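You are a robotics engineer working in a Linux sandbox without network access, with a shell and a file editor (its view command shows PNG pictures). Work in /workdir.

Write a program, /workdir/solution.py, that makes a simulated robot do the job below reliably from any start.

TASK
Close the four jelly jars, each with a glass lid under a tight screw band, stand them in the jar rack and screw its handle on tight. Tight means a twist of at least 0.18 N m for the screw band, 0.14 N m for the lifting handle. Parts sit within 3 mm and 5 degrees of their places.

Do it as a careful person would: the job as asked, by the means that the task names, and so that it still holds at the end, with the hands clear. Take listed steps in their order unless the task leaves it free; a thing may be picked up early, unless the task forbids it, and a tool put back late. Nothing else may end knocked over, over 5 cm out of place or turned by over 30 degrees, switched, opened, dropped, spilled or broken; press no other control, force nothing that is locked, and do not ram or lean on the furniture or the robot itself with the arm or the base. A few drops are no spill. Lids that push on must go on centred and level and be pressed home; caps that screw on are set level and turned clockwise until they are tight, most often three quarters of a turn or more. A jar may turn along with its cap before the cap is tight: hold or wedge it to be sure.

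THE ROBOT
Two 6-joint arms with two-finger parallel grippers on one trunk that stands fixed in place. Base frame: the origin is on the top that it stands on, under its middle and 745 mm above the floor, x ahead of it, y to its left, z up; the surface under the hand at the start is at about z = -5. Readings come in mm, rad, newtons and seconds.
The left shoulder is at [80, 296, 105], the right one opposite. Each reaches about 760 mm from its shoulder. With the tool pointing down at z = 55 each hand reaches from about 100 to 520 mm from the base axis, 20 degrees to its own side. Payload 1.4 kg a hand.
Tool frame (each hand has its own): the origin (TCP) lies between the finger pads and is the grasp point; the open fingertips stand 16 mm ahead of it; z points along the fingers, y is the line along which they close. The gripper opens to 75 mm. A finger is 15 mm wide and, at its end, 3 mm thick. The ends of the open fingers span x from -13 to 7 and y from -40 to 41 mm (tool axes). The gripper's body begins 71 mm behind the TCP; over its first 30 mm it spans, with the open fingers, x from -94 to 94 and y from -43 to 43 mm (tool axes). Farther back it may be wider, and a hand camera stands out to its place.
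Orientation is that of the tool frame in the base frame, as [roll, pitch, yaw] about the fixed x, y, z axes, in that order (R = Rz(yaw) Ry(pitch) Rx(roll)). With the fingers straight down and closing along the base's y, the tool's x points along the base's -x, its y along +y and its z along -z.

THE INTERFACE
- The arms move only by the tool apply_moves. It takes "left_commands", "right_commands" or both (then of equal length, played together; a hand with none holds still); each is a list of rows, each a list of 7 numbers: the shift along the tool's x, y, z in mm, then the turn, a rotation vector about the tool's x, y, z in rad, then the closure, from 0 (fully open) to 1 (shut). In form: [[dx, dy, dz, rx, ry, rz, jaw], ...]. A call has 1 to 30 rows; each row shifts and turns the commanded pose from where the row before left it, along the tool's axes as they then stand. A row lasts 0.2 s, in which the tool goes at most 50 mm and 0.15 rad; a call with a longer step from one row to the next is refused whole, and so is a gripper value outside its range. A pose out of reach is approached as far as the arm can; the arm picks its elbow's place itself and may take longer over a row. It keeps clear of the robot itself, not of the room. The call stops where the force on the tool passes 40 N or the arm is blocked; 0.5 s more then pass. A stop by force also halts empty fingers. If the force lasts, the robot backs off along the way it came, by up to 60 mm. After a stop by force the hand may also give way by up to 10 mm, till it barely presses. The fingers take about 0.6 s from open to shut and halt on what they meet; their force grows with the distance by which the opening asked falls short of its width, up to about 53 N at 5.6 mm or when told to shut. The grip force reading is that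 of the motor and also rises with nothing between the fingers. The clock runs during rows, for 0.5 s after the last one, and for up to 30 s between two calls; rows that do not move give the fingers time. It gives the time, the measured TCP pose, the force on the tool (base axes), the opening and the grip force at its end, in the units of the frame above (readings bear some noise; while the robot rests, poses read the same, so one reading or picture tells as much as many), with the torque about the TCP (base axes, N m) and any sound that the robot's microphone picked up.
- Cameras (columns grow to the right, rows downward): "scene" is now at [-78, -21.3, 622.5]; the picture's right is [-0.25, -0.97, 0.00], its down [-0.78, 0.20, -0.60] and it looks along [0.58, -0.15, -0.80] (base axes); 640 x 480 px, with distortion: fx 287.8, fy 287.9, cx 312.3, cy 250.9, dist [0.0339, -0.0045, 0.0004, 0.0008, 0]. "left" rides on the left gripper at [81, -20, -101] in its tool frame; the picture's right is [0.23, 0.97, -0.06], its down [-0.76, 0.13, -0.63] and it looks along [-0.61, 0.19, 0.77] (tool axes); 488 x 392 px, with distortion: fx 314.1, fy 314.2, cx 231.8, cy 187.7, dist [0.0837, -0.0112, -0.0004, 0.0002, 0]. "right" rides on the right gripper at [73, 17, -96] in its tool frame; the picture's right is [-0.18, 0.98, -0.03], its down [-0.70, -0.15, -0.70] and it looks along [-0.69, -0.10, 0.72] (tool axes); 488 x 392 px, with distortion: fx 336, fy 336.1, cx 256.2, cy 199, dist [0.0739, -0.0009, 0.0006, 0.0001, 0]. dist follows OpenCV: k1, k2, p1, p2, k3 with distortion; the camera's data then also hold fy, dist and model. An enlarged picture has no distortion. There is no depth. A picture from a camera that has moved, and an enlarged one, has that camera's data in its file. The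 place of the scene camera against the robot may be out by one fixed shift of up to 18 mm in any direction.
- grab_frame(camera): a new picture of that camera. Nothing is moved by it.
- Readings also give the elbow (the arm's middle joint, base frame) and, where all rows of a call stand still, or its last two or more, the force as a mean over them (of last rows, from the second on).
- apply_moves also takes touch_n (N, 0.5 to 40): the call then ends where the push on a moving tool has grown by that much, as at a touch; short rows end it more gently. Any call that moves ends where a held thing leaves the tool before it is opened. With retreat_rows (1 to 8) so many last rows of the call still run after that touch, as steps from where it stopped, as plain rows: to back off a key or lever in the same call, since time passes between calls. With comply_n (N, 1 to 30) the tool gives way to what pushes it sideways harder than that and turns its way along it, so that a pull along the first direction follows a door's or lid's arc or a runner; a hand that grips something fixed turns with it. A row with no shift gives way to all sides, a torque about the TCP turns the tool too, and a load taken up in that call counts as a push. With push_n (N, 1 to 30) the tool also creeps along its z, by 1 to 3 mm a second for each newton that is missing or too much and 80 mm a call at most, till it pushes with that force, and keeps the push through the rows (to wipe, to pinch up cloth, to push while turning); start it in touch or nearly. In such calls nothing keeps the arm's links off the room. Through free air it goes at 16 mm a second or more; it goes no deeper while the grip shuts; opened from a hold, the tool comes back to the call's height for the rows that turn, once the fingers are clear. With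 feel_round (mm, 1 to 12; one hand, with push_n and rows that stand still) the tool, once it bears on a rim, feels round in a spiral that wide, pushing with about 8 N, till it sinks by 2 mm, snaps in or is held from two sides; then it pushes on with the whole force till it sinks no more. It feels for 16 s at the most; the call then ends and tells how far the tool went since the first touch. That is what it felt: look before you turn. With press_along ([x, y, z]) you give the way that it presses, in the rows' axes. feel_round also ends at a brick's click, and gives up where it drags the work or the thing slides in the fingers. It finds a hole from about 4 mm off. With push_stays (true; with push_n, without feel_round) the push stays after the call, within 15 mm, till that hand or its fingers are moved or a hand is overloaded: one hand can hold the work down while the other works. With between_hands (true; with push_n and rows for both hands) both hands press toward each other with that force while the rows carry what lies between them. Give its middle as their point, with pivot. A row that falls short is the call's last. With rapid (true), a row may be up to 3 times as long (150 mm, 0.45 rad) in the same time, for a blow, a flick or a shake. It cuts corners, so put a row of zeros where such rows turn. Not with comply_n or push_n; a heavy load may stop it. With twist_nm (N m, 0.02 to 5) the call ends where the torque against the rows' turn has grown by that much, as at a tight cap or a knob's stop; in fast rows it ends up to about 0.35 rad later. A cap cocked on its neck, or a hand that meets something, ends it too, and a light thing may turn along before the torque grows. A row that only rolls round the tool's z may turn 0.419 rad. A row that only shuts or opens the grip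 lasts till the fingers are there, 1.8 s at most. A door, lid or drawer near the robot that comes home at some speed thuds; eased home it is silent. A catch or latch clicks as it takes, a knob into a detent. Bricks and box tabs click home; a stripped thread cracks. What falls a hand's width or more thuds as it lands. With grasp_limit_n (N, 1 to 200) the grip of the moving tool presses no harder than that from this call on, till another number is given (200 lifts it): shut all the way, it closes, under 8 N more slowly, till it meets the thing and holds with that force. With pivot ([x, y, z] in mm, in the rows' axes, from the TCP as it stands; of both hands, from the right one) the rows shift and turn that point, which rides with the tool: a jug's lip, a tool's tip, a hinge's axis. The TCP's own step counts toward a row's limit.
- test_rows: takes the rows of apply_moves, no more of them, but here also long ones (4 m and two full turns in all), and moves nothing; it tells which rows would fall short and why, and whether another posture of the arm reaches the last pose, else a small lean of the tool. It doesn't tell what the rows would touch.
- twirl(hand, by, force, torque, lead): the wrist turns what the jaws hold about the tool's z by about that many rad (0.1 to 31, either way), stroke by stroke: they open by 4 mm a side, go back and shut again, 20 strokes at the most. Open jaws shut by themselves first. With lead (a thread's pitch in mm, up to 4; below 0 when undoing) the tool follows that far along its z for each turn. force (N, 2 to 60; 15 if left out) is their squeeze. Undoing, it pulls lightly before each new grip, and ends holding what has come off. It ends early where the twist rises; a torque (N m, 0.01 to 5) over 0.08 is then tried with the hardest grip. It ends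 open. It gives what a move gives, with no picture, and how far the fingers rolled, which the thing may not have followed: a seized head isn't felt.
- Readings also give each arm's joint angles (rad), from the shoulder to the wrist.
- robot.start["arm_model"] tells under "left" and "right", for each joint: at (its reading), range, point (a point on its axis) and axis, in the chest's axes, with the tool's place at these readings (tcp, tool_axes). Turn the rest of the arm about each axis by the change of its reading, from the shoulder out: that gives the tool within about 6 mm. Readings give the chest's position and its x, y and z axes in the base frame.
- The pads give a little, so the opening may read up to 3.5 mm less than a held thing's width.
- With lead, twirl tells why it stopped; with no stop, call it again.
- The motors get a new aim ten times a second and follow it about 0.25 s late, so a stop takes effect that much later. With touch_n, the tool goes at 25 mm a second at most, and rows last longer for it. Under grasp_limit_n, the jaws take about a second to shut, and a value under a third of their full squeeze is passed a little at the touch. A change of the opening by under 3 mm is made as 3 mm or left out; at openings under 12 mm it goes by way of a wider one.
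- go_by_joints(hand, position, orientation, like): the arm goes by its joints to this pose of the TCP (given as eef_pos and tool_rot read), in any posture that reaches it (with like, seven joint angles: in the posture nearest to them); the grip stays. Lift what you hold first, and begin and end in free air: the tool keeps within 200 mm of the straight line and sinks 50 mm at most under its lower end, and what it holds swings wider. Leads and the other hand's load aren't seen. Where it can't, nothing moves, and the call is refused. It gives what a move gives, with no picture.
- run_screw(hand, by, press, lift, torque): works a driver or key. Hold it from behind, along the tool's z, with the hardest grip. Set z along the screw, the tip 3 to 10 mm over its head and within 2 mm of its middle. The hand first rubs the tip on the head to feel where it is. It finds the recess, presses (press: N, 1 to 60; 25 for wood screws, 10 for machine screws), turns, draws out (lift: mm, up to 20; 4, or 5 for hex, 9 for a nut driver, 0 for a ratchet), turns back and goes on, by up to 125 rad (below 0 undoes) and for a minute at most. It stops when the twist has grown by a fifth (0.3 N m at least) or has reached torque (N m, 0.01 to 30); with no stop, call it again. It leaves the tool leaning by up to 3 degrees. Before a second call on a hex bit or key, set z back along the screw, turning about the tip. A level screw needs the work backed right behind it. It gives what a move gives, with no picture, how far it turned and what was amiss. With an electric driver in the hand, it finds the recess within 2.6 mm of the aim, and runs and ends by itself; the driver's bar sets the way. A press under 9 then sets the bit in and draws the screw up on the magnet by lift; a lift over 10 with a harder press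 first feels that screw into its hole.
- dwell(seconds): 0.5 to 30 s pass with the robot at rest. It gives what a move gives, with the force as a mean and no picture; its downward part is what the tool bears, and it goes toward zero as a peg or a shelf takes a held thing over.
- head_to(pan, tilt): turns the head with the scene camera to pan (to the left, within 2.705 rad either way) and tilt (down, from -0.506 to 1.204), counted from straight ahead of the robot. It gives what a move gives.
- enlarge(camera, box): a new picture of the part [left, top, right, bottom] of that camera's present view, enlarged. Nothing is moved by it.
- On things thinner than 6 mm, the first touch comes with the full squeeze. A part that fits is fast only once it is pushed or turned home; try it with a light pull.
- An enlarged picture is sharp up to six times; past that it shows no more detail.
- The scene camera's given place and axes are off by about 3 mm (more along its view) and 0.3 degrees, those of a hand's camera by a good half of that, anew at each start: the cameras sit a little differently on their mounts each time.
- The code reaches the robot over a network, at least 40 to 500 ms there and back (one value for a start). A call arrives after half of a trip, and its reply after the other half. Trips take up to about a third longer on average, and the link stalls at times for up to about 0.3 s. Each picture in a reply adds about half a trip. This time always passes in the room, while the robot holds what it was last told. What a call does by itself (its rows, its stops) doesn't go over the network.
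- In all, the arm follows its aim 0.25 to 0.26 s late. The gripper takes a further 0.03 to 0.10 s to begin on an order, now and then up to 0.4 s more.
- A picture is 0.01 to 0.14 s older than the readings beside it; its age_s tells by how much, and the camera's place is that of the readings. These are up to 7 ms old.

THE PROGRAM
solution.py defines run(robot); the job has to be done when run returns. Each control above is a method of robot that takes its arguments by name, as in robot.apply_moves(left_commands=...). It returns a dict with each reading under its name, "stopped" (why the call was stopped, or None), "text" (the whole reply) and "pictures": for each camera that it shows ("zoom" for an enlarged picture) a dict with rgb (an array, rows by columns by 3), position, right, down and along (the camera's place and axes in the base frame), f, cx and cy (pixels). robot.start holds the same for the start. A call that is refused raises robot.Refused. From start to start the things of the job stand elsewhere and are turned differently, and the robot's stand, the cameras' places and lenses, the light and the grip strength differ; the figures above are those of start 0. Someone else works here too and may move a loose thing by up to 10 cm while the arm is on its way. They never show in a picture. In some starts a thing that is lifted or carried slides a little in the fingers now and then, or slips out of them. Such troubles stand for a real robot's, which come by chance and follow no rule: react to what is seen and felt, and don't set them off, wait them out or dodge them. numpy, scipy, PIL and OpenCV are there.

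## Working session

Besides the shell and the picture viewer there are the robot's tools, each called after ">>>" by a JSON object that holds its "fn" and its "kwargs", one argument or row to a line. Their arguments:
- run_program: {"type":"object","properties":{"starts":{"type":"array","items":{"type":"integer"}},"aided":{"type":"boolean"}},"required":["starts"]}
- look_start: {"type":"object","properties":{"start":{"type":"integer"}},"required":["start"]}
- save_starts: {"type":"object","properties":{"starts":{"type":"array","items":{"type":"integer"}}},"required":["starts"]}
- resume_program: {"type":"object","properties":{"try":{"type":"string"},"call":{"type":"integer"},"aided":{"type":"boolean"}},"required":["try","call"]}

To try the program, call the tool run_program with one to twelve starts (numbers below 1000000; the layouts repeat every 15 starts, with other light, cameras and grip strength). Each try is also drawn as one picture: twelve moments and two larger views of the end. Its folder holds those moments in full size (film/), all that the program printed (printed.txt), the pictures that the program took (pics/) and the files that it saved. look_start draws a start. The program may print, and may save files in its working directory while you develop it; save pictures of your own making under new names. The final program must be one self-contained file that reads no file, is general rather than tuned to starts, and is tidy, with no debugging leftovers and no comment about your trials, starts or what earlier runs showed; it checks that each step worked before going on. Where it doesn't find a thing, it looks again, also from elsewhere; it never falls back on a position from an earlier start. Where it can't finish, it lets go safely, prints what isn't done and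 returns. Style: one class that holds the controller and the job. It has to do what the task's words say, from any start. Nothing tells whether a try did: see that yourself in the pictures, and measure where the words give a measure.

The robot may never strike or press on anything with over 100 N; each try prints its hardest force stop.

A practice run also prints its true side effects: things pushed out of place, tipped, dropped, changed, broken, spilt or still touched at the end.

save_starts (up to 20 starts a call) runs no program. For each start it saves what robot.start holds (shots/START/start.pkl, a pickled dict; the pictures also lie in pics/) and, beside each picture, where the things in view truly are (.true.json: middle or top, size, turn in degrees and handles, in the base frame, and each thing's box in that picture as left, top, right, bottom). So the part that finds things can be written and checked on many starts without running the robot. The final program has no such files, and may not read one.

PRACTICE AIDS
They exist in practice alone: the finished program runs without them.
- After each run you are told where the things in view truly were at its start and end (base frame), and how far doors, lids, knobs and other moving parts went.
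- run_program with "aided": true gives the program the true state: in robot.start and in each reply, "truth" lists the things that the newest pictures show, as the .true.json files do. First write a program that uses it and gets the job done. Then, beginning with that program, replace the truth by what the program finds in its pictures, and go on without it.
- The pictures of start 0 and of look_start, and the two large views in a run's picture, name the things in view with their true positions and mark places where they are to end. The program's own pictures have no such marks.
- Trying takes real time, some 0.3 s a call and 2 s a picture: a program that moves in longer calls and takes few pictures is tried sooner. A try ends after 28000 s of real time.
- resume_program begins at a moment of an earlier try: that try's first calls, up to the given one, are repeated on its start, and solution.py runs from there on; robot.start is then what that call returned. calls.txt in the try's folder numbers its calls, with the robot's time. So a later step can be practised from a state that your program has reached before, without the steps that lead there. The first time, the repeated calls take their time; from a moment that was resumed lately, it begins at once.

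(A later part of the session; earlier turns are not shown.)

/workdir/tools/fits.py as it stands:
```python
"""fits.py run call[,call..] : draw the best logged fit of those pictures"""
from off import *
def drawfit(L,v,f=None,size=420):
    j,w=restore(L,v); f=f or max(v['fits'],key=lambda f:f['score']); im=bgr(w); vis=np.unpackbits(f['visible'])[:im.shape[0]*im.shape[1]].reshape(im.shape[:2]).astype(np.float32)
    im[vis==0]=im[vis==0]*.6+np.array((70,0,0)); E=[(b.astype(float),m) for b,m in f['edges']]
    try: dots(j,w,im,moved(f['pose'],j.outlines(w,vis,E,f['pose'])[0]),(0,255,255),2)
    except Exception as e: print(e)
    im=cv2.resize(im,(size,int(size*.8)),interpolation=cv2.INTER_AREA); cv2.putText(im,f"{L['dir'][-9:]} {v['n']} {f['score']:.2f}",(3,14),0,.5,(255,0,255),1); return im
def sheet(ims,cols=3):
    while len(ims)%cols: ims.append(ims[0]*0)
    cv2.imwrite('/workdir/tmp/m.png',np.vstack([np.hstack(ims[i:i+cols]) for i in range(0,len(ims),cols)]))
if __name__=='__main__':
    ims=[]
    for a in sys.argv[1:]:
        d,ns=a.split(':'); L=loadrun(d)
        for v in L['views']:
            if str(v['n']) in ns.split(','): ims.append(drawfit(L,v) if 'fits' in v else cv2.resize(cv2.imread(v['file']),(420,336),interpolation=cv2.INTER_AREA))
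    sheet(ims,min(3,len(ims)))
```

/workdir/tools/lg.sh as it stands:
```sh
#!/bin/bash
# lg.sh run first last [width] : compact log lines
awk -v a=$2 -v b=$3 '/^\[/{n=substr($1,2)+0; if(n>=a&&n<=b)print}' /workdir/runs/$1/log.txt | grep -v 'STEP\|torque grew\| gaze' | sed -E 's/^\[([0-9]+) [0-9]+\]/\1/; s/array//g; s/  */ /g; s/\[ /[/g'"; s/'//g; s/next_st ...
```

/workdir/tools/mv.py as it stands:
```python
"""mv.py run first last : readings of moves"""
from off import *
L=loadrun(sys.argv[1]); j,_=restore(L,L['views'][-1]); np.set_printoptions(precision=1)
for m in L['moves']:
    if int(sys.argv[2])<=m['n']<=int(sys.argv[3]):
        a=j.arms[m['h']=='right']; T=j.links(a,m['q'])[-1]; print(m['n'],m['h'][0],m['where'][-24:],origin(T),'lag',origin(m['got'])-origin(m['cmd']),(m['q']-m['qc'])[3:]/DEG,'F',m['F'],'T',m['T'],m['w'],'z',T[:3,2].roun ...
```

>>> {"fn": "run_program", "kwargs": {
  "starts": [85,86,87,88,89,90,91,92,93,94,96,98],
  "aided": true
}}

```text
start 85: the program ran to its end; ended at 2582 s after 1520 calls; force stops 1, the hardest at 57 N; side effects: none; picture: runs/035_start85/film.png
truly, at the start (base frame, mm): jar rack middle [286.0, 326.0, 60.0], turned -118.0 degrees; quince jelly jar middle [152.0, 477.0, 36.0], turned 168.0 degrees; glass lid middle [327.0, -150.0, 2.0], turned -37.0 degrees; quince jelly jar middle [304.0, 588.0, 36.0], turned -77.0 degrees; glass lid middle [279.0, -194.0, 2.0], turned -170.0 degrees; glass lid middle [381.0, -82.0, 2.0], turned -146.0 degrees; quince jelly jar middle [415.0, 624.0, 36.0], turned -33.0 degrees; glass lid middle [273.0, 67.0, 2.0], turned -25.0 degrees; screw band middle [82.0, 107.0, 5.0], turned -106.0 degrees; screw band middle [470.0, 69.0, 5.0], turned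 -57.0 degrees; screw band middle [462.0, 224.0, 5.0], turned -20.0 degrees; screw band middle [386.0, 99.0, 5.0], turned -85.0 degrees; lifting handle middle [186.0, 632.0, 6.0], turned 0.0 degrees; copper preserving pan middle [565.0, -167.0, 48.0], turned -52.0 degrees; leaflet middle [632.0, 255.0, 128.0], turned -86.0 degrees
truly, at the end (base frame, mm): jar rack middle [286.0, 326.0, 60.0], turned -118.0 degrees; quince jelly jar middle [196.0, 109.0, 36.0], turned 161.0 degrees; quince jelly jar middle [322.0, 525.0, 36.0], turned -77.0 degrees; glass lid middle [199.0, 523.0, 78.0], turned -121.0 degrees; quince jelly jar middle [200.0, 522.0, 36.0], turned -94.0 degrees; glass lid middle [349.0, 107.0, 78.0], turned 45.0 degrees; quince jelly jar middle [348.0, 106.0, 36.0], turned -117.0 degrees; glass lid middle [197.0, 111.0, 78.0], turned 70.0 degrees; screw band middle [196.0, 109.0, 78.0], turned -77.0 degrees; screw band middle [348.0, 106.0, 78.0], turned -107.0 degrees; screw band middle [200.0, 522.0, 82.0], turned -147.0 degrees; lifting handle middle [168.0, 619.0, 16.0], turned 91.0 degrees
ERR 'enough'
[3, 0, 3, 3, 0] 2

start 86: the program ran to its end; ended at 892 s after 420 calls; force stops 0; side effects: none; picture: runs/035_start86/film.png
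truly, at the start (base frame, mm): jar rack middle [277.0, -229.0, 63.0], turned -101.0 degrees; quince jelly jar middle [71.0, -105.0, 38.0], turned -102.0 degrees; glass lid middle [453.0, -466.0, 5.0], turned -166.0 degrees; quince jelly jar middle [149.0, -41.0, 38.0], turned 3.0 degrees; quince jelly jar middle [330.0, -51.0, 38.0], turned -33.0 degrees; glass lid middle [264.0, -605.0, 5.0], turned -177.0 degrees; quince jelly jar middle [390.0, 80.0, 38.0], turned 51.0 degrees; glass lid middle [352.0, -415.0, 5.0], turned -57.0 degrees; screw band middle [48.0, -647.0, 8.0], turned -65.0 degrees; screw band middle [148.0, -657.0, 8.0], turned 161.0 degrees; screw band middle [86.0, -529.0, 8.0], turned 20.0 degrees; screw band middle [201.0, -544.0, 8.0], turned -166.0 degrees; lifting handle middle [368.0, 171.0, 8.0], turned -7.0 degrees; leaflet middle [603.0, -146.0, 130.0], turned -85.0 degrees; water bath pot middle [544.0, 261.0, 89.0], turned -93.0 degrees; copper preserving pan middle [504.0, -689.0, 51.0], turned -110.0 degrees
truly, at the end (base frame, mm): jar rack middle [277.0, -229.0, 63.0], turned -101.0 degrees; quince jelly jar middle [134.0, -158.0, 25.0], turned -144.0 degrees; glass lid middle [453.0, -466.0, 5.0], turned -166.0 degrees; quince jelly jar middle [186.0, -9.0, 38.0], turned 76.0 degrees; glass lid middle [185.0, -10.0, 81.0], turned 117.0 degrees; quince jelly jar middle [303.0, -41.0, 38.0], turned 109.0 degrees; glass lid middle [304.0, -42.0, 81.0], turned 117.0 degrees; quince jelly jar middle [243.0, -428.0, 38.0], turned -33.0 degrees; glass lid middle [356.0, -414.0, 5.0], turned 112.0 degrees; screw band middle [303.0, -41.0, 81.0], turned 146.0 degrees; screw band middle [186.0, -9.0, 81.0], turned -54.0 degrees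; screw band middle [86.0, -529.0, 8.0], turned 20.0 degrees; screw band middle [206.0, -537.0, 8.0], turned -163.0 degrees; lifting handle middle [368.0, 171.0, 8.0], turned -7.0 degrees
Not done: 2 jar(s) not closed tight, 4 jar(s) not in the rack, 1 handle not screwed on tight.
[0, 3, 3, 0, 0] 2

start 87: the program ran to its end; ended at 1744 s after 1042 calls; force stops 0; side effects: none; picture: runs/035_start87/film.png
truly, at the start (base frame, mm): jar rack middle [385.0, 250.0, 56.0], turned -104.0 degrees; quince jelly jar middle [140.0, 425.0, 31.0], turned 40.0 degrees; glass lid middle [398.0, 83.0, -2.0], turned -91.0 degrees; quince jelly jar middle [467.0, 599.0, 31.0], turned 115.0 degrees; glass lid middle [195.0, 93.0, -2.0], turned -153.0 degrees; quince jelly jar middle [226.0, 493.0, 31.0], turned 91.0 degrees; glass lid middle [147.0, 234.0, -2.0], turned 34.0 degrees; quince jelly jar middle [535.0, 483.0, 31.0], turned 63.0 degrees; glass lid middle [294.0, -222.0, -2.0], turned 56.0 degrees; screw band middle [364.0, -51.0, 1.0], turned -98.0 degrees; screw band middle [161.0, -34.0, 1.0], turned 173.0 degrees; screw band middle [325.0, 71.0, 1.0], turned 144.0 degrees; screw band middle [391.0, 16.0, 1.0], turned -87.0 degrees; lifting handle middle [512.0, 405.0, 1.0], turned -21.0 degrees; copper preserving pan middle [599.0, -252.0, 43.0], turned -101.0 degrees; leaflet middle [697.0, 270.0, 123.0], turned -88.0 degrees
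truly, at the end (base frame, mm): jar rack middle [385.0, 249.0, 56.0], turned -104.0 degrees; quince jelly jar middle [324.0, 214.0, 37.0], turned -77.0 degrees; glass lid middle [350.0, 309.0, 80.0], turned -3.0 degrees; quince jelly jar middle [349.0, 308.0, 37.0], turned 114.0 degrees; glass lid middle [422.0, 187.0, 80.0], turned -115.0 degrees; quince jelly jar middle [445.0, 283.0, 37.0], turned 48.0 degrees; glass lid middle [447.0, 283.0, 80.0], turned 13.0 degrees; quince jelly jar middle [421.0, 188.0, 37.0], turned 65.0 degrees; glass lid middle [325.0, 213.0, 80.0], turned 117.0 degrees; screw band middle [324.0, 214.0, 80.0], turned -61.0 degrees; screw band middle [421.0, 188.0, 80.0], turned 159.0 degrees; screw band middle [445.0, 283.0, 80.0], turned 96.0 degrees; screw band middle [349.0, 308.0, 80.0], turned -9.0 degrees; lifting handle middle [385.0, 249.0, 131.0], turned 79.0 degrees
Four jars closed and racked, handle tight.
[4, 4, 4, 4, 3] 2

start 88: the program ran to its end; ended at 1921 s after 1130 calls; force stops 0; side effects: none; picture: runs/035_start88/film.png
truly, at the start (base frame, mm): jar rack middle [257.0, -298.0, 60.0], turned -108.0 degrees; quince jelly jar middle [43.0, -103.0, 36.0], turned -60.0 degrees; glass lid middle [179.0, -521.0, 2.0], turned 114.0 degrees; quince jelly jar middle [147.0, -15.0, 36.0], turned -103.0 degrees; glass lid middle [249.0, -646.0, 2.0], turned 172.0 degrees; quince jelly jar middle [395.0, -103.0, 36.0], turned -120.0 degrees; glass lid middle [135.0, -641.0, 2.0], turned -89.0 degrees; quince jelly jar middle [366.0, 84.0, 36.0], turned 54.0 degrees; glass lid middle [162.0, -815.0, 2.0], turned 64.0 degrees; screw band middle [36.0, -587.0, 5.0], turned -122.0 degrees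; screw band middle [80.0, -530.0, 5.0], turned -110.0 degrees; screw band middle [427.0, -523.0, 5.0], turned 111.0 degrees; screw band middle [257.0, -532.0, 5.0], turned 121.0 degrees; lifting handle middle [279.0, -3.0, 5.0], turned 2.0 degrees; leaflet middle [591.0, -415.0, 127.0], turned -96.0 degrees; water bath pot middle [554.0, 195.0, 86.0], turned -81.0 degrees
truly, at the end (base frame, mm): jar rack middle [257.0, -298.0, 60.0], turned -108.0 degrees; quince jelly jar middle [226.0, -236.0, 42.0], turned -115.0 degrees; glass lid middle [225.0, -237.0, 84.0], turned -139.0 degrees; quince jelly jar middle [320.0, -266.0, 42.0], turned -79.0 degrees; glass lid middle [319.0, -266.0, 84.0], turned -83.0 degrees; quince jelly jar middle [288.0, -361.0, 42.0], turned -50.0 degrees; glass lid middle [287.0, -362.0, 84.0], turned 45.0 degrees; quince jelly jar middle [195.0, -330.0, 42.0], turned 44.0 degrees; glass lid middle [196.0, -332.0, 84.0], turned -39.0 degrees; screw band middle [288.0, -361.0, 84.0], turned 8.0 degrees; screw band middle [226.0, -236.0, 84.0], turned 6.0 degrees; screw band middle [195.0, -330.0, 84.0], turned 4.0 degrees; screw band middle [320.0, -266.0, 84.0], turned -165.0 degrees; lifting handle middle [257.0, -298.0, 136.0], turned 87.0 degrees
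Four jars closed and racked, handle tight.
[4, 4, 4, 4, 3] 2

start 89: the program ran to its end; ended at 1904 s after 944 calls; force stops 0; side effects: none; picture: runs/035_start89/film.png
truly, at the start (base frame, mm): jar rack middle [290.0, 73.0, 62.0], turned -72.0 degrees; quince jelly jar middle [151.0, 363.0, 37.0], turned -78.0 degrees; glass lid middle [200.0, -179.0, 4.0], turned -89.0 degrees; quince jelly jar middle [263.0, 400.0, 37.0], turned -17.0 degrees; glass lid middle [324.0, -104.0, 4.0], turned 97.0 degrees; quince jelly jar middle [295.0, 252.0, 37.0], turned 81.0 degrees; glass lid middle [137.0, -153.0, 4.0], turned 62.0 degrees; quince jelly jar middle [423.0, 372.0, 37.0], turned 8.0 degrees; glass lid middle [244.0, -82.0, 4.0], turned 174.0 degrees; screw band middle [445.0, -404.0, 7.0], turned 107.0 degrees; screw band middle [146.0, -240.0, 7.0], turned 157.0 degrees; screw band middle [405.0, -97.0, 7.0], turned -3.0 degrees; screw band middle [423.0, -251.0, 7.0], turned -156.0 degrees; lifting handle middle [329.0, 544.0, 7.0], turned -138.0 degrees; copper preserving pan middle [682.0, -361.0, 49.0], turned -65.0 degrees; water bath pot middle [591.0, 569.0, 87.0], turned -95.0 degrees
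truly, at the end (base frame, mm): jar rack middle [289.0, 72.0, 62.0], turned -72.0 degrees; quince jelly jar middle [351.0, 41.0, 43.0], turned -140.0 degrees; glass lid middle [352.0, 40.0, 85.0], turned 43.0 degrees; quince jelly jar middle [228.0, 105.0, 43.0], turned -5.0 degrees; glass lid middle [257.0, 9.0, 85.0], turned -146.0 degrees; quince jelly jar middle [320.0, 135.0, 43.0], turned -122.0 degrees; glass lid middle [229.0, 106.0, 85.0], turned -164.0 degrees; quince jelly jar middle [258.0, 10.0, 43.0], turned -159.0 degrees; glass lid middle [319.0, 136.0, 85.0], turned 6.0 degrees; screw band middle [258.0, 10.0, 85.0], turned -160.0 degrees; screw band middle [228.0, 105.0, 85.0], turned -116.0 degrees; screw band middle [320.0, 135.0, 85.0], turned 48.0 degrees; screw band middle [351.0, 41.0, 86.0], turned 52.0 degrees; lifting handle middle [289.0, 72.0, 137.0], turned 48.0 degrees
Four jars closed and racked, handle tight.
[4, 4, 4, 4, 3] 2

start 90: the program ran to its end; ended at 1699 s after 997 calls; force stops 0; side effects: none; picture: runs/035_start90/film.png
truly, at the start (base frame, mm): jar rack middle [447.0, -74.0, 61.0], turned -172.0 degrees; quince jelly jar middle [142.0, 66.0, 36.0], turned 87.0 degrees; glass lid middle [353.0, -416.0, 3.0], turned 149.0 degrees; quince jelly jar middle [287.0, 300.0, 36.0], turned 55.0 degrees; glass lid middle [230.0, -310.0, 3.0], turned 105.0 degrees; quince jelly jar middle [329.0, 136.0, 36.0], turned 91.0 degrees; glass lid middle [377.0, -294.0, 3.0], turned 153.0 degrees; quince jelly jar middle [442.0, 168.0, 36.0], turned -85.0 degrees; glass lid middle [449.0, -285.0, 3.0], turned 56.0 degrees; screw band middle [265.0, -386.0, 6.0], turned 91.0 degrees; screw band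 middle [214.0, -580.0, 6.0], turned 139.0 degrees; screw band middle [472.0, -507.0, 6.0], turned 27.0 degrees; screw band middle [255.0, -179.0, 6.0], turned -175.0 degrees; lifting handle middle [214.0, 234.0, 6.0], turned -174.0 degrees; water bath pot middle [529.0, 426.0, 86.0], turned -94.0 degrees; copper preserving pan middle [716.0, -411.0, 48.0], turned -120.0 degrees
truly, at the end (base frame, mm): jar rack middle [447.0, -74.0, 61.0], turned -172.0 degrees; quince jelly jar middle [392.0, -32.0, 42.0], turned 31.0 degrees; glass lid middle [503.0, -118.0, 84.0], turned -101.0 degrees; quince jelly jar middle [505.0, -118.0, 42.0], turned 28.0 degrees; glass lid middle [491.0, -18.0, 84.0], turned -141.0 degrees; quince jelly jar middle [404.0, -131.0, 42.0], turned 6.0 degrees; glass lid middle [391.0, -32.0, 84.0], turned 104.0 degrees; quince jelly jar middle [491.0, -17.0, 42.0], turned 34.0 degrees; glass lid middle [405.0, -129.0, 84.0], turned 70.0 degrees; screw band middle [491.0, -17.0, 84.0], turned -5.0 degrees; screw band middle [505.0, -118.0, 84.0], turned -117.0 degrees; screw band middle [404.0, -131.0, 84.0], turned 43.0 degrees; screw band middle [392.0, -32.0, 84.0], turned 109.0 degrees; lifting handle middle [447.0, -74.0, 136.0], turned 134.0 degrees
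Four jars closed and racked, handle tight.
[4, 4, 4, 4, 3] 2

start 91: the program ran to its end; ended at 1975 s after 1231 calls; force stops 0; side effects: none; picture: runs/035_start91/film.png
truly, at the start (base frame, mm): jar rack middle [388.0, -103.0, 61.0], turned 19.0 degrees; quince jelly jar middle [324.0, 180.0, 37.0], turned -168.0 degrees; glass lid middle [170.0, -217.0, 3.0], turned -90.0 degrees; quince jelly jar middle [187.0, 104.0, 37.0], turned 146.0 degrees; glass lid middle [460.0, -361.0, 3.0], turned -108.0 degrees; quince jelly jar middle [435.0, 161.0, 37.0], turned 124.0 degrees; glass lid middle [241.0, -252.0, 3.0], turned -177.0 degrees; quince jelly jar middle [148.0, -39.0, 37.0], turned 58.0 degrees; glass lid middle [227.0, -607.0, 3.0], turned 91.0 degrees; screw band middle [173.0, -566.0, 6.0], turned 29.0 degrees; screw band middle [247.0, -349.0, 6.0], turned 153.0 degrees; screw band middle [304.0, -564.0, 6.0], turned -74.0 degrees; lifting handle middle [328.0, 82.0, 6.0], turned 129.0 degrees; water bath pot middle [472.0, 374.0, 87.0], turned -74.0 degrees; leaflet middle [661.0, -108.0, 128.0], turned -91.0 degrees; copper preserving pan middle [609.0, -528.0, 49.0], turned -61.0 degrees
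truly, at the end (base frame, mm): jar rack middle [388.0, -103.0, 61.0], turned 19.0 degrees; quince jelly jar middle [355.0, -167.0, 43.0], turned -102.0 degrees; glass lid middle [418.0, -40.0, 85.0], turned -93.0 degrees; quince jelly jar middle [324.0, -73.0, 43.0], turned 91.0 degrees; glass lid middle [323.0, -73.0, 85.0], turned -27.0 degrees; quince jelly jar middle [451.0, -136.0, 43.0], turned 91.0 degrees; glass lid middle [354.0, -168.0, 85.0], turned -75.0 degrees; quince jelly jar middle [418.0, -42.0, 43.0], turned 25.0 degrees; glass lid middle [450.0, -136.0, 85.0], turned 73.0 degrees; screw band middle [324.0, -73.0, 85.0], turned -50.0 degrees; screw band middle [418.0, -42.0, 85.0], turned 132.0 degrees; screw band middle [355.0, -167.0, 85.0], turned -43.0 degrees; screw band middle [451.0, -136.0, 85.0], turned 113.0 degrees; lifting handle middle [388.0, -103.0, 137.0], turned 124.0 degrees
Four jars closed and racked, handle tight.
[4, 4, 4, 4, 3] 2

start 92: the program ran to its end; ended at 394 s after 253 calls; force stops 0; side effects: none; picture: runs/035_start92/film.png
truly, at the start (base frame, mm): jar rack middle [353.0, 291.0, 56.0], turned -13.0 degrees; quince jelly jar middle [196.0, 411.0, 31.0], turned 171.0 degrees; glass lid middle [441.0, 16.0, -2.0], turned 31.0 degrees; quince jelly jar middle [288.0, 495.0, 31.0], turned -114.0 degrees; glass lid middle [495.0, 95.0, -2.0], turned 96.0 degrees; quince jelly jar middle [579.0, 391.0, 31.0], turned -140.0 degrees; glass lid middle [319.0, -151.0, -2.0], turned 110.0 degrees; quince jelly jar middle [582.0, 579.0, 31.0], turned -50.0 degrees; glass lid middle [373.0, -42.0, -2.0], turned -37.0 degrees; screw band middle [165.0, -164.0, 1.0], turned 33.0 degrees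; screw band middle [299.0, 19.0, 1.0], turned 146.0 degrees; screw band middle [227.0, -102.0, 1.0], turned 102.0 degrees; screw band middle [102.0, 171.0, 1.0], turned 86.0 degrees; lifting handle middle [380.0, 548.0, 1.0], turned 25.0 degrees; copper preserving pan middle [508.0, -213.0, 43.0], turned -158.0 degrees
truly, at the end (base frame, mm): jar rack middle [353.0, 290.0, 56.0], turned -14.0 degrees; quince jelly jar middle [196.0, 411.0, 31.0], turned 171.0 degrees; glass lid middle [441.0, 16.0, -2.0], turned 31.0 degrees; quince jelly jar middle [288.0, 495.0, 31.0], turned -114.0 degrees; glass lid middle [495.0, 95.0, -2.0], turned 96.0 degrees; quince jelly jar middle [528.0, 468.0, 18.0], turned 29.0 degrees; glass lid middle [319.0, -151.0, -2.0], turned 110.0 degrees; quince jelly jar middle [534.0, 665.0, 31.0], turned -51.0 degrees; glass lid middle [373.0, -42.0, -2.0], turned -37.0 degrees; screw band middle [165.0, -164.0, 1.0], turned 33.0 degrees; screw band middle [299.0, 19.0, 1.0], turned 146.0 degrees; screw band middle [227.0, -102.0, 1.0], turned 102.0 degrees; screw band middle [102.0, 171.0, 1.0], turned 86.0 degrees; lifting handle middle [380.0, 548.0, 1.0], turned 25.0 degrees
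Not done: 4 jar(s) not closed tight, 4 jar(s) not in the rack, 1 handle not screwed on tight.
[0, 0, 0, 0, 0] 1

start 93: the program ran to its end; ended at 492 s after 295 calls; force stops 0; side effects: none; picture: runs/035_start93/film.png
truly, at the start (base frame, mm): jar rack middle [273.0, -131.0, 60.0], turned 12.0 degrees; quince jelly jar middle [303.0, 144.0, 35.0], turned -100.0 degrees; glass lid middle [451.0, -144.0, 2.0], turned -3.0 degrees; quince jelly jar middle [169.0, 197.0, 35.0], turned -66.0 degrees; glass lid middle [420.0, -432.0, 2.0], turned -48.0 degrees; quince jelly jar middle [440.0, 42.0, 35.0], turned 90.0 degrees; glass lid middle [450.0, -534.0, 2.0], turned 172.0 degrees; quince jelly jar middle [282.0, 255.0, 35.0], turned -96.0 degrees; glass lid middle [235.0, -368.0, 2.0], turned -114.0 degrees; screw band middle [175.0, -444.0, 5.0], turned -15.0 degrees; screw band middle [428.0, -324.0, 5.0], turned -112.0 degrees; screw band middle [478.0, -232.0, 5.0], turned -114.0 degrees; lifting handle middle [287.0, 67.0, 5.0], turned -169.0 degrees; water bath pot middle [568.0, 372.0, 85.0], turned -71.0 degrees; leaflet middle [664.0, -63.0, 127.0], turned -94.0 degrees; copper preserving pan middle [710.0, -521.0, 47.0], turned -51.0 degrees
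truly, at the end (base frame, mm): jar rack middle [273.0, -131.0, 60.0], turned 12.0 degrees; quince jelly jar middle [96.0, 160.0, 22.0], turned -36.0 degrees; glass lid middle [451.0, -144.0, 2.0], turned -3.0 degrees; quince jelly jar middle [228.0, 425.0, 35.0], turned -51.0 degrees; glass lid middle [420.0, -432.0, 2.0], turned -48.0 degrees; quince jelly jar middle [198.0, -586.0, 35.0], turned -16.0 degrees; glass lid middle [450.0, -534.0, 2.0], turned 172.0 degrees; quince jelly jar middle [282.0, 255.0, 35.0], turned -96.0 degrees; glass lid middle [235.0, -368.0, 2.0], turned -114.0 degrees; screw band middle [175.0, -444.0, 5.0], turned -15.0 degrees; screw band middle [253.0, -459.0, 5.0], turned 92.0 degrees; screw band middle [428.0, -324.0, 5.0], turned -112.0 degrees; screw band middle [478.0, -232.0, 5.0], turned -114.0 degrees; lifting handle middle [297.0, 39.0, 5.0], turned -121.0 degrees
Not done: 4 jar(s) not closed tight, 4 jar(s) not in the rack, 1 handle not screwed on tight.
[0, 0, 0, 0, 0] 1

start 94: the program ran to its end; ended at 1032 s after 468 calls; force stops 7, the hardest at 62 N; side effects: none; picture: runs/035_start94/film.png
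truly, at the start (base frame, mm): jar rack middle [352.0, -196.0, 64.0], turned 81.0 degrees; quince jelly jar middle [167.0, 6.0, 40.0], turned 95.0 degrees; quince jelly jar middle [255.0, 80.0, 40.0], turned -70.0 degrees; glass lid middle [405.0, -698.0, 6.0], turned 39.0 degrees; quince jelly jar middle [194.0, 138.0, 40.0], turned 60.0 degrees; glass lid middle [197.0, -525.0, 6.0], turned -144.0 degrees; quince jelly jar middle [379.0, 42.0, 40.0], turned -95.0 degrees; screw band middle [267.0, -675.0, 9.0], turned -45.0 degrees; screw band middle [400.0, -504.0, 9.0], turned 6.0 degrees; screw band middle [423.0, -416.0, 9.0], turned -167.0 degrees; screw band middle [171.0, -607.0, 9.0], turned -3.0 degrees; lifting handle middle [313.0, 178.0, 9.0], turned -77.0 degrees; water bath pot middle [634.0, 276.0, 90.0], turned -112.0 degrees; leaflet middle [671.0, -186.0, 131.0], turned -82.0 degrees; copper preserving pan middle [682.0, -627.0, 52.0], turned -54.0 degrees
truly, at the end (base frame, mm): 
Not done: 2 jar(s) not closed tight, 4 jar(s) not in the rack, 1 handle not screwed on tight.
[0, 3, 3, 0, 0] 2

start 96: the program ran to its end; ended at 558 s after 361 calls; force stops 0; side effects: none; picture: runs/035_start96/film.png
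truly, at the start (base frame, mm): jar rack middle [265.0, 339.0, 61.0], turned -82.0 degrees; quince jelly jar middle [264.0, 627.0, 37.0], turned -78.0 degrees; glass lid middle [361.0, 69.0, 3.0], turned 171.0 degrees; quince jelly jar middle [50.0, 578.0, 37.0], turned 41.0 degrees; glass lid middle [198.0, -73.0, 3.0], turned -158.0 degrees; quince jelly jar middle [129.0, 814.0, 37.0], turned 171.0 degrees; glass lid middle [296.0, 21.0, 3.0], turned -23.0 degrees; quince jelly jar middle [180.0, 722.0, 37.0], turned -103.0 degrees; glass lid middle [374.0, -64.0, 3.0], turned -37.0 degrees; screw band middle [118.0, 49.0, 6.0], turned -139.0 degrees; screw band middle [249.0, 131.0, 6.0], turned 44.0 degrees; screw band middle [340.0, 202.0, 6.0], turned -99.0 degrees; screw band middle [117.0, 141.0, 6.0], turned -62.0 degrees; lifting handle middle [248.0, 547.0, 6.0], turned -4.0 degrees; leaflet middle [598.0, 398.0, 128.0], turned -69.0 degrees; copper preserving pan middle [674.0, -55.0, 49.0], turned -62.0 degrees
truly, at the end (base frame, mm): jar rack middle [265.0, 339.0, 61.0], turned -82.0 degrees; quince jelly jar middle [264.0, 627.0, 37.0], turned -78.0 degrees; glass lid middle [361.0, 69.0, 3.0], turned 171.0 degrees; quince jelly jar middle [246.0, 129.0, 37.0], turned 33.0 degrees; glass lid middle [247.0, 130.0, 79.0], turned -24.0 degrees; glass lid middle [296.0, 21.0, 3.0], turned -23.0 degrees; quince jelly jar middle [180.0, 722.0, 37.0], turned -103.0 degrees; glass lid middle [264.0, 627.0, 79.0], turned 68.0 degrees; screw band middle [118.0, 49.0, 6.0], turned -139.0 degrees; screw band middle [246.0, 129.0, 79.0], turned 103.0 degrees; screw band middle [417.0, 295.0, 6.0], turned -31.0 degrees; screw band middle [117.0, 141.0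, 6.0], turned -62.0 degrees; lifting handle middle [248.0, 547.0, 6.0], turned -4.0 degrees
Not done: 3 jar(s) not closed tight, 4 jar(s) not in the rack, 1 handle not screwed on tight.
[1, 3, 0, 0, 0] 1

start 98: the program ran to its end; ended at 1572 s after 848 calls; force stops 0; side effects: none; picture: runs/035_start98/film.png
truly, at the start (base frame, mm): jar rack middle [368.0, 201.0, 57.0], turned -23.0 degrees; quince jelly jar middle [213.0, 293.0, 33.0], turned 47.0 degrees; glass lid middle [98.0, -16.0, -1.0], turned -16.0 degrees; quince jelly jar middle [350.0, 460.0, 33.0], turned 27.0 degrees; glass lid middle [158.0, -290.0, -1.0], turned 170.0 degrees; quince jelly jar middle [152.0, 69.0, 33.0], turned -168.0 degrees; glass lid middle [235.0, -64.0, -1.0], turned 160.0 degrees; quince jelly jar middle [210.0, 534.0, 33.0], turned 67.0 degrees; glass lid middle [45.0, -130.0, -1.0], turned -133.0 degrees; screw band middle [360.0, 41.0, 2.0], turned -106.0 degrees; screw band middle [364.0, -89.0, 2.0], turned 134.0 degrees; screw band middle [299.0, -173.0, 2.0], turned -171.0 degrees; screw band middle [250.0, 11.0, 2.0], turned -34.0 degrees; lifting handle middle [482.0, 341.0, 2.0], turned -91.0 degrees; copper preserving pan middle [519.0, -278.0, 45.0], turned -49.0 degrees; leaflet middle [629.0, 130.0, 124.0], turned -89.0 degrees
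truly, at the end (base frame, mm): jar rack middle [368.0, 200.0, 57.0], turned -23.0 degrees; quince jelly jar middle [394.0, 135.0, 39.0], turned 84.0 degrees; glass lid middle [435.0, 225.0, 81.0], turned 172.0 degrees; quince jelly jar middle [436.0, 227.0, 39.0], turned -162.0 degrees; glass lid middle [303.0, 177.0, 81.0], turned -36.0 degrees; quince jelly jar middle [341.0, 266.0, 39.0], turned -95.0 degrees; glass lid middle [343.0, 266.0, 81.0], turned -174.0 degrees; quince jelly jar middle [303.0, 175.0, 39.0], turned 179.0 degrees; glass lid middle [395.0, 137.0, 81.0], turned 10.0 degrees; screw band middle [341.0, 266.0, 81.0], turned -109.0 degrees; screw band middle [436.0, 227.0, 81.0], turned 18.0 degrees; screw band middle [303.0, 175.0, 81.0], turned -108.0 degrees; screw band middle [394.0, 135.0, 81.0], turned -4.0 degrees; lifting handle middle [368.0, 200.0, 133.0], turned 70.0 degrees
Four jars closed and racked, handle tight.
[4, 4, 4, 4, 3] 1
```

```bash
cd /workdir/runs; for s in 85 86 87 88 89 90 91 92 93 94 96 98; do echo "== $s"; grep -h "DROP\|SETBACK" 035_start$s/log.txt | grep -v "SETBACK drop" | sed "s/'next_step', //g; s/'//g; s/(handle[^)]*)//; s/the commanded pose is now the measured one//" | cut -c1-190; done
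```

```text
== 85
[134 215] DROP band0 [366.   99.2  87.7] []
[271 483] DROP jar2 [240.9 419.4 174. ] [(lid, [241.0, 548.0, 22.0], 89), (jar, [248.0, 503.0, 22.0], 89), (band, [241.0, 548.0, 24.0], 89), ]
[393 721] SETBACK a lid is nowhere to be seen [search]
[439 795] SETBACK the left arm was held up: stopped in row 6 (left hand): the force on the tool passed its limit at 57 N (the readings are from after the stop);  [stand_up, relocate, pick, t
[471 834] SETBACK there is no free way for the left arm [stand_up, relocate, set_down, travel]
[474 841] SETBACK the left arm was held up: stopped in row 5 (left hand): the held thing left the tool;  [recover, clear_hands, put_aside, set_down, travel, follow, play, play, send, send]
[592 1080] SETBACK a lid is nowhere to be seen [search]
[627 1116] SETBACK a jar or something near it isnt where it was [stand_up, relocate, pick, take_hold, locate]
[683 1190] SETBACK a pose is out of the left arms reach [stand_up, relocate, pick, take_hold, travel]
[757 1303] SETBACK no hand gets at a band [stand_up, relocate]
[863 1508] SETBACK a lid is nowhere to be seen [search]
[1320 2354] SETBACK a lid is nowhere to be seen [search_afresh, search]
[1349 2386] SETBACK no hand gets at a jar [stand_up, relocate]
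[1395 2434] SETBACK no hand gets at a jar [stand_up, relocate]
[1438 2485] SETBACK no hand gets at a jar [stand_up, relocate]
[1480 2534] SETBACK no hand gets at a jar [stand_up, relocate]
[1520 2581] SETBACK no hand gets at a jar [stand_up, relocate]
== 86
[120 237] SETBACK the right arm was held up: stopped in row 6 (right hand): the held thing left the tool;  [close_jar, put_lid, seat, aim, locate, travel, follow, play, play, send, send]
[177 336] DROP band0 [ 200.7 -547.4   98.5] [(lid, [356.0, -414.0, 5.0], 180), ]
[355 770] SETBACK the right arm came too near the robot [close_jar, relocate, pick, take_hold, settle, straight, follow, play, play, send, send]
[381 824] DROP jar0 [ 60.2 -96.7 153.7] [(jar, [134.0, -158.0, 25.0], 90), (lid, [356.0, -414.0, 5.0], 180), ]
[408 871] SETBACK the right arm came too near the robot [stand_up, relocate, pick, take_hold, settle, straight, follow, play, play, send, send]
[410 873] SETBACK there is no free way for the right arm [recover, clear_hands, park, travel]
[412 877] SETBACK there is no free way for the right arm [recover, clear_hands, park, travel]
[414 881] SETBACK there is no free way for the right arm [recover, clear_hands, park, travel]
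[416 884] SETBACK there is no free way for the right arm [recover, clear_hands, park, travel]
[418 888] SETBACK there is no free way for the right arm [clear_hands, park, travel]
[420 892] SETBACK there is no free way for the right arm [clear_hands, park, travel]
== 87
[233 383] SETBACK a lid or something near it isnt where it was [close_jar, put_lid, pick, take_hold, locate]
[516 900] DROP jar2 [149.1 -76.1 120.2] []
[590 1045] DROP handle0 [508.1 387.2 132.7] []
[611 1069] SETBACK no hand gets at a handle [stand_up, relocate]
[629 1093] SETBACK no hand gets at a handle [stand_up, relocate]
== 88
[314 567] DROP jar0 [287.4 -29.4 209.1] [(jar, [269.0, -132.0, 22.0], 90), ]
[532 908] SETBACK a lid doesnt go down into its place [close_jar, put_lid, seat]
[678 1186] SETBACK the right arm was held up: stopped in row 6 (right hand): the held thing left the tool;  [rack_jar, seat, aim, sight_rack, sight_rack, travel, follow, play, play, send, se
[786 1350] DROP jar3 [ 335.6 -119.9  115.2] []
== 89
[266 506] DROP band0 [ 362.5 -181.1  117.5] []
[392 776] DROP band0 [ 440.6 -386.6   96.2] []
== 90
[143 206] DROP band0 [ 278.3 -544.9   45.8] []
[227 358] SETBACK a jar or something near it isnt where it was [close_jar, relocate, pick, take_hold, locate]
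[266 422] SETBACK a jar or something near it isnt where it was [stand_up, relocate, pick, take_hold, locate]
[317 490] DROP band0 [ 285.1 -358.9   49.6] [(band, [345.0, -365.0, 6.0], 180), ]
== 91
[104 149] SETBACK the right arm was held up: stopped in row 6 (right hand): the held thing left the tool;  [close_jar, put_lid, seat, aim, locate, travel, follow, play, play, send, send]
[246 399] SETBACK a jar or something near it isnt where it was [close_jar, relocate, pick, take_hold, locate]
[286 461] SETBACK the right arm was held up: stopped in row 5 (right hand): the held thing left the tool;  [close_jar, put_lid, seat, aim, locate, travel, follow, play, play, send, send]
[344 535] SETBACK a jar or something near it isnt where it was [close_jar, put_band, seat, aim, locate]
[391 598] DROP band0 [ 226.5 -522.7  138.4] [(band, [271.0, -621.0, 6.0], 180), ]
[421 634] DROP band0 [ 278.9 -614.8   66. ] [(band, [273.0, -620.0, 6.0], 180), ]
[501 763] SETBACK a jar or something near it isnt where it was [close_jar, put_band, seat, aim, locate]
[938 1522] SETBACK the right arm was held up: stopped in row 8 (right hand): the held thing left the tool;  [rack_jar, seat, aim, sight_rack, sight_rack, travel, follow, play, play, send, se
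== 92
[113 200] DROP jar0 [524.4 354.  131.2] [(jar, [528.0, 468.0, 18.0], 90)]
[140 227] SETBACK a jar or something near it isnt where it was [stand_up, relocate, pick, take_hold, locate]
[166 261] SETBACK no hand gets at a jar [stand_up, relocate]
[187 291] SETBACK no hand gets at a jar [stand_up, relocate]
[208 321] SETBACK no hand gets at a jar [stand_up, relocate]
[229 351] SETBACK no hand gets at a jar [stand_up, relocate]
[250 381] SETBACK no hand gets at a jar [stand_up, relocate]
== 93
[134 239] DROP jar0 [305.9 130.7 102.5] [(jar, [97.0, 159.0, 22.0], 90), ]
[172 298] SETBACK no hand gets at a jar [stand_up, relocate]
[198 331] SETBACK a jar or something near it isnt where it was [stand_up, relocate, pick, take_hold, locate]
[217 368] SETBACK the left arm came too near the robot [stand_up, relocate, pick, take_hold, settle, straight, follow, play, play, send, send]
[236 397] SETBACK the right arm came too near the robot [stand_up, relocate, pick, take_hold, settle, straight, follow, play, play, send, send]
[253 422] SETBACK a pose is out of the right arms reach [stand_up, relocate, pick, take_hold, travel]
[273 449] SETBACK no hand gets at a jar [stand_up, relocate]
[292 485] SETBACK the right arm came too near the robot [stand_up, relocate, pick, take_hold, settle, straight, follow, play, play, send, send]
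== 94
[208 444] DROP jar0 [403.3 -24.   82.1] [(jar, [387.0, -53.0, 26.0], 89), ]
[283 597] DROP jar0 [249.5  69.3 129.9] [(jar, [290.0, -430.0, 40.0], 180), ]
[437 937] SETBACK a jar or something near it isnt where it was [close_jar, put_lid, seat, aim, locate]
[440 952] SETBACK the right arm was held up: stopped in row 6 (right hand): the force on the tool passed its limit at 51 N (the readings are from after the stop);  [recover, clear_hands, put
[443 957] SETBACK the right arm was held up: stopped in row 4 (right hand): the force on the tool passed its limit at 48 N (the readings are from after the stop);  [recover, clear_hands, put
[446 963] SETBACK the right arm was held up: stopped in row 4 (right hand): the force on the tool passed its limit at 62 N (the readings are from after the stop);  [recover, clear_hands, put
[449 969] SETBACK the right arm was held up: stopped in row 4 (right hand): the force on the tool passed its limit at 52 N (the readings are from after the stop);  [recover, clear_hands, put
[452 975] SETBACK the right arm was held up: stopped in row 4 (right hand): the force on the tool passed its limit at 49 N (the readings are from after the stop);  [recover, clear_hands, put
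[455 980] SETBACK the right arm was held up: stopped in row 4 (right hand): the force on the tool passed its limit at 50 N (the readings are from after the stop);  [recover, clear_hands, put
[458 986] SETBACK the right arm was held up: stopped in row 4 (right hand): the force on the tool passed its limit at 40 N (the readings are from after the stop);  [clear_hands, put_aside, s
== 96
[234 400] DROP band0 [336.3 260.5 101.4] [(band, [417.0, 295.0, 6.0], 180)]
[258 424] SETBACK no hand gets at a band [stand_up, relocate]
[278 449] SETBACK no hand gets at a band [stand_up, relocate]
[298 474] SETBACK no hand gets at a band [stand_up, relocate]
[318 498] SETBACK no hand gets at a band [stand_up, relocate]
[338 523] SETBACK no hand gets at a band [stand_up, relocate]
[358 548] SETBACK no hand gets at a band [stand_up, relocate]
== 98
[137 219] DROP band0 [251.   14.2  68.2] []
```

```bash
cd /workdir/tools; ./lg.sh 035_start94 425 444 210; python mv.py 035_start94 434 447; python fits.py 035_start94:436,437; cp ../tmp/m.png ../tmp/a.png; ./lg.sh 035_start86 118 140 200
```

```text
428 grasp right F[0. -0.8 -0.6] T[-0.01, 0.02, -0.01] w41.0
431 fit locate [290.1 -439.6 48.4] d [0.2 -3.4 5.3] [0.2 0.3 -0. ] 0.31 lid[313, -455, 125]y-1t0 jar[290, -430, 40]y-43t180
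433 fit identify [290. -441.2 40.3] d [-3.3 2.1 -0.7] [-1. -0.9 0. ] 0.35 lid[313, -455, 125]y-1t0 jar[290, -430, 40]y-43t180
434 fit identify [303. -443.9 34.6] d [-3.6 3.6 6.6] [-0. 0.9 -2.1] 0.26 lid[313, -455, 125]y-1t0 jar[290, -430, 40]y-43t180
434 fit identify [305.8 -444.8 36.4] d [-7.1 3.7 8.4] [1.1 -1.5 0.3] 0.43 lid[313, -455, 125]y-1t0 jar[290, -430, 40]y-43t180
435 fit identify [284.9 -448.6 33. ] d [-3.3 0.8 5. ] [-0.2 -0.6 -2.7] 0.39 lid[313, -455, 125]y-1t0 jar[290, -430, 40]y-43t180
435 fit identify [279.1 -449.6 33.6] d [9.3 -0.6 5.6] [-0. 0.9 2.8] 0.46 lid[313, -455, 125]y-1t0 jar[290, -430, 40]y-43t180
436 fit identify [294.5 -453.7 26.8] d [-4.2 -4.4 -1.2] [0.1 2.1 0.6] 0.32 lid[313, -455, 125]y-1t0 jar[290, -430, 40]y-43t180
437 fit identify [278.9 -449.1 33.9] d [0.4 -1.4 4.1] [-0.4 0.8 -1.5] 0.43 lid[313, -455, 125]y-1t0 jar[290, -430, 40]y-43t180
437 SETBACK a jar or something near it isnt where it was [close_jar, put_lid, seat, aim, locate]
440 !! [stopped in row 6 (right hand): the force on the tool passed its limit at 51 N (the readings are from after the stop); the commanded pose is now the measured one]
440 SETBACK the right arm was held up: stopped in row 6 (right hand): the force on the tool passed its limit at 51 N (the readings are from after the stop); the commanded pose is now the measured one [recover, 
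443 !! [stopped in row 4 (right hand): the force on the tool passed its limit at 48 N (the readings are from after the stop); the commanded pose is now the measured one]
443 SETBACK the right arm was held up: stopped in row 4 (right hand): the force on the tool passed its limit at 48 N (the readings are from after the stop); the commanded pose is now the measured one [recover, 
438 l /clear_hands/set_fingers [341.6 286.1 487.7] lag [-0.5  2.4  0.9] [-0.  -1.1  0.2] F [-0.4, -0.1, -1.1] T [0.02, 0.0, 0.02] 74.9 z [1.0, 0.0, 0.05]
439 r lear_hands/rise/straight [ 309.6 -463.9  166.2] lag [ 0.9 -0.5 -0.1] [-0.   0.   0.2] F [-3.2, 1.0, -2.3] T [0.01, 0.03, -0.01] 41.0 z [0.01, -0.0, -1.0]
441 l /clear_hands/set_fingers [341.7 285.9 487.7] lag [-0.4  2.3  0.9] [-0.  -1.2  0.2] F [1.7, -0.2, -0.2] T [0.01, 0.02, -0.01] 74.9 z [1.0, -0.0, 0.05]
442 r lear_hands/rise/straight [ 291.5 -440.8  125. ] lag [-0.5 -0.5 -1.3] [-0.1 -0.1 -0. ] F [4.0, -1.7, 0.4] T [-0.06, 0.02, -0.05] 41.0 z [0.04, -0.03, -1.0]
444 l /clear_hands/set_fingers [341.8 285.7 487.5] lag [-0.3  2.   0.7] [-0.1 -1.2  0.2] F [-0.5, 0.7, -0.8] T [0.01, 0.06, 0.01] 74.9 z [1.0, -0.0, 0.05]
445 r lear_hands/rise/straight [ 283.7 -433.1  121.5] lag [-0.8  0.3 -2.6] [-0.4 -0.1  0. ] F [-0.5, -0.5, -0.7] T [-0.02, -0.04, -0.04] 41.3 z [0.05, -0.04, -1.0]
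447 l /clear_hands/set_fingers [341.8 285.3 487.5] lag [-0.3  1.6  0.7] [-0.1 -1.2  0.2] F [0.0, 0.7, 0.2] T [0.01, 0.0, -0.04] 74.9 z [1.0, -0.0, 0.05]
118 grasp right F[1.5 -0.5 0.7] T[0.01, -0.01, -0.01] w41.0
120 !! [heard: thud, stopped in row 6 (right hand): the held thing left the tool; the commanded pose is now the measured one]
120 SETBACK the right arm was held up: stopped in row 6 (right hand): the held thing left the tool; the commanded pose is now the measured one [close_jar, put_lid, seat, aim, locate, travel, follow, p
129 fit identify [336.1 -417.4 8.2] d [-0.6 -4.1 0.7] [0.1 0.1 0. ] 0.80 lid[356, -414, 5]y112t180
130 fit identify [581.9 435.3 11.8] d [15.3 8.6 4.3] [0.1 -0. 0. ] 0.28 
131 fit identify [593.6 443.6 7.3] d [6.9 3.6 -0.2] [0.1 0.1 0. ] 0.22 
131 stock True lid[336.5 -417.8 7.7]
137 plan close_jar/put_lid (right, lid, ([221., -469., 1.]), ([135., -51., 76.]), tilt, 0, cost, 0.1) 0.7s
139 fit locate [223.7 -473.3 7.4] d [3. -3.8 -0.8] [-0.3 0.1 0. ] 0.99 lid[237, -464, 5]y-122t0
```

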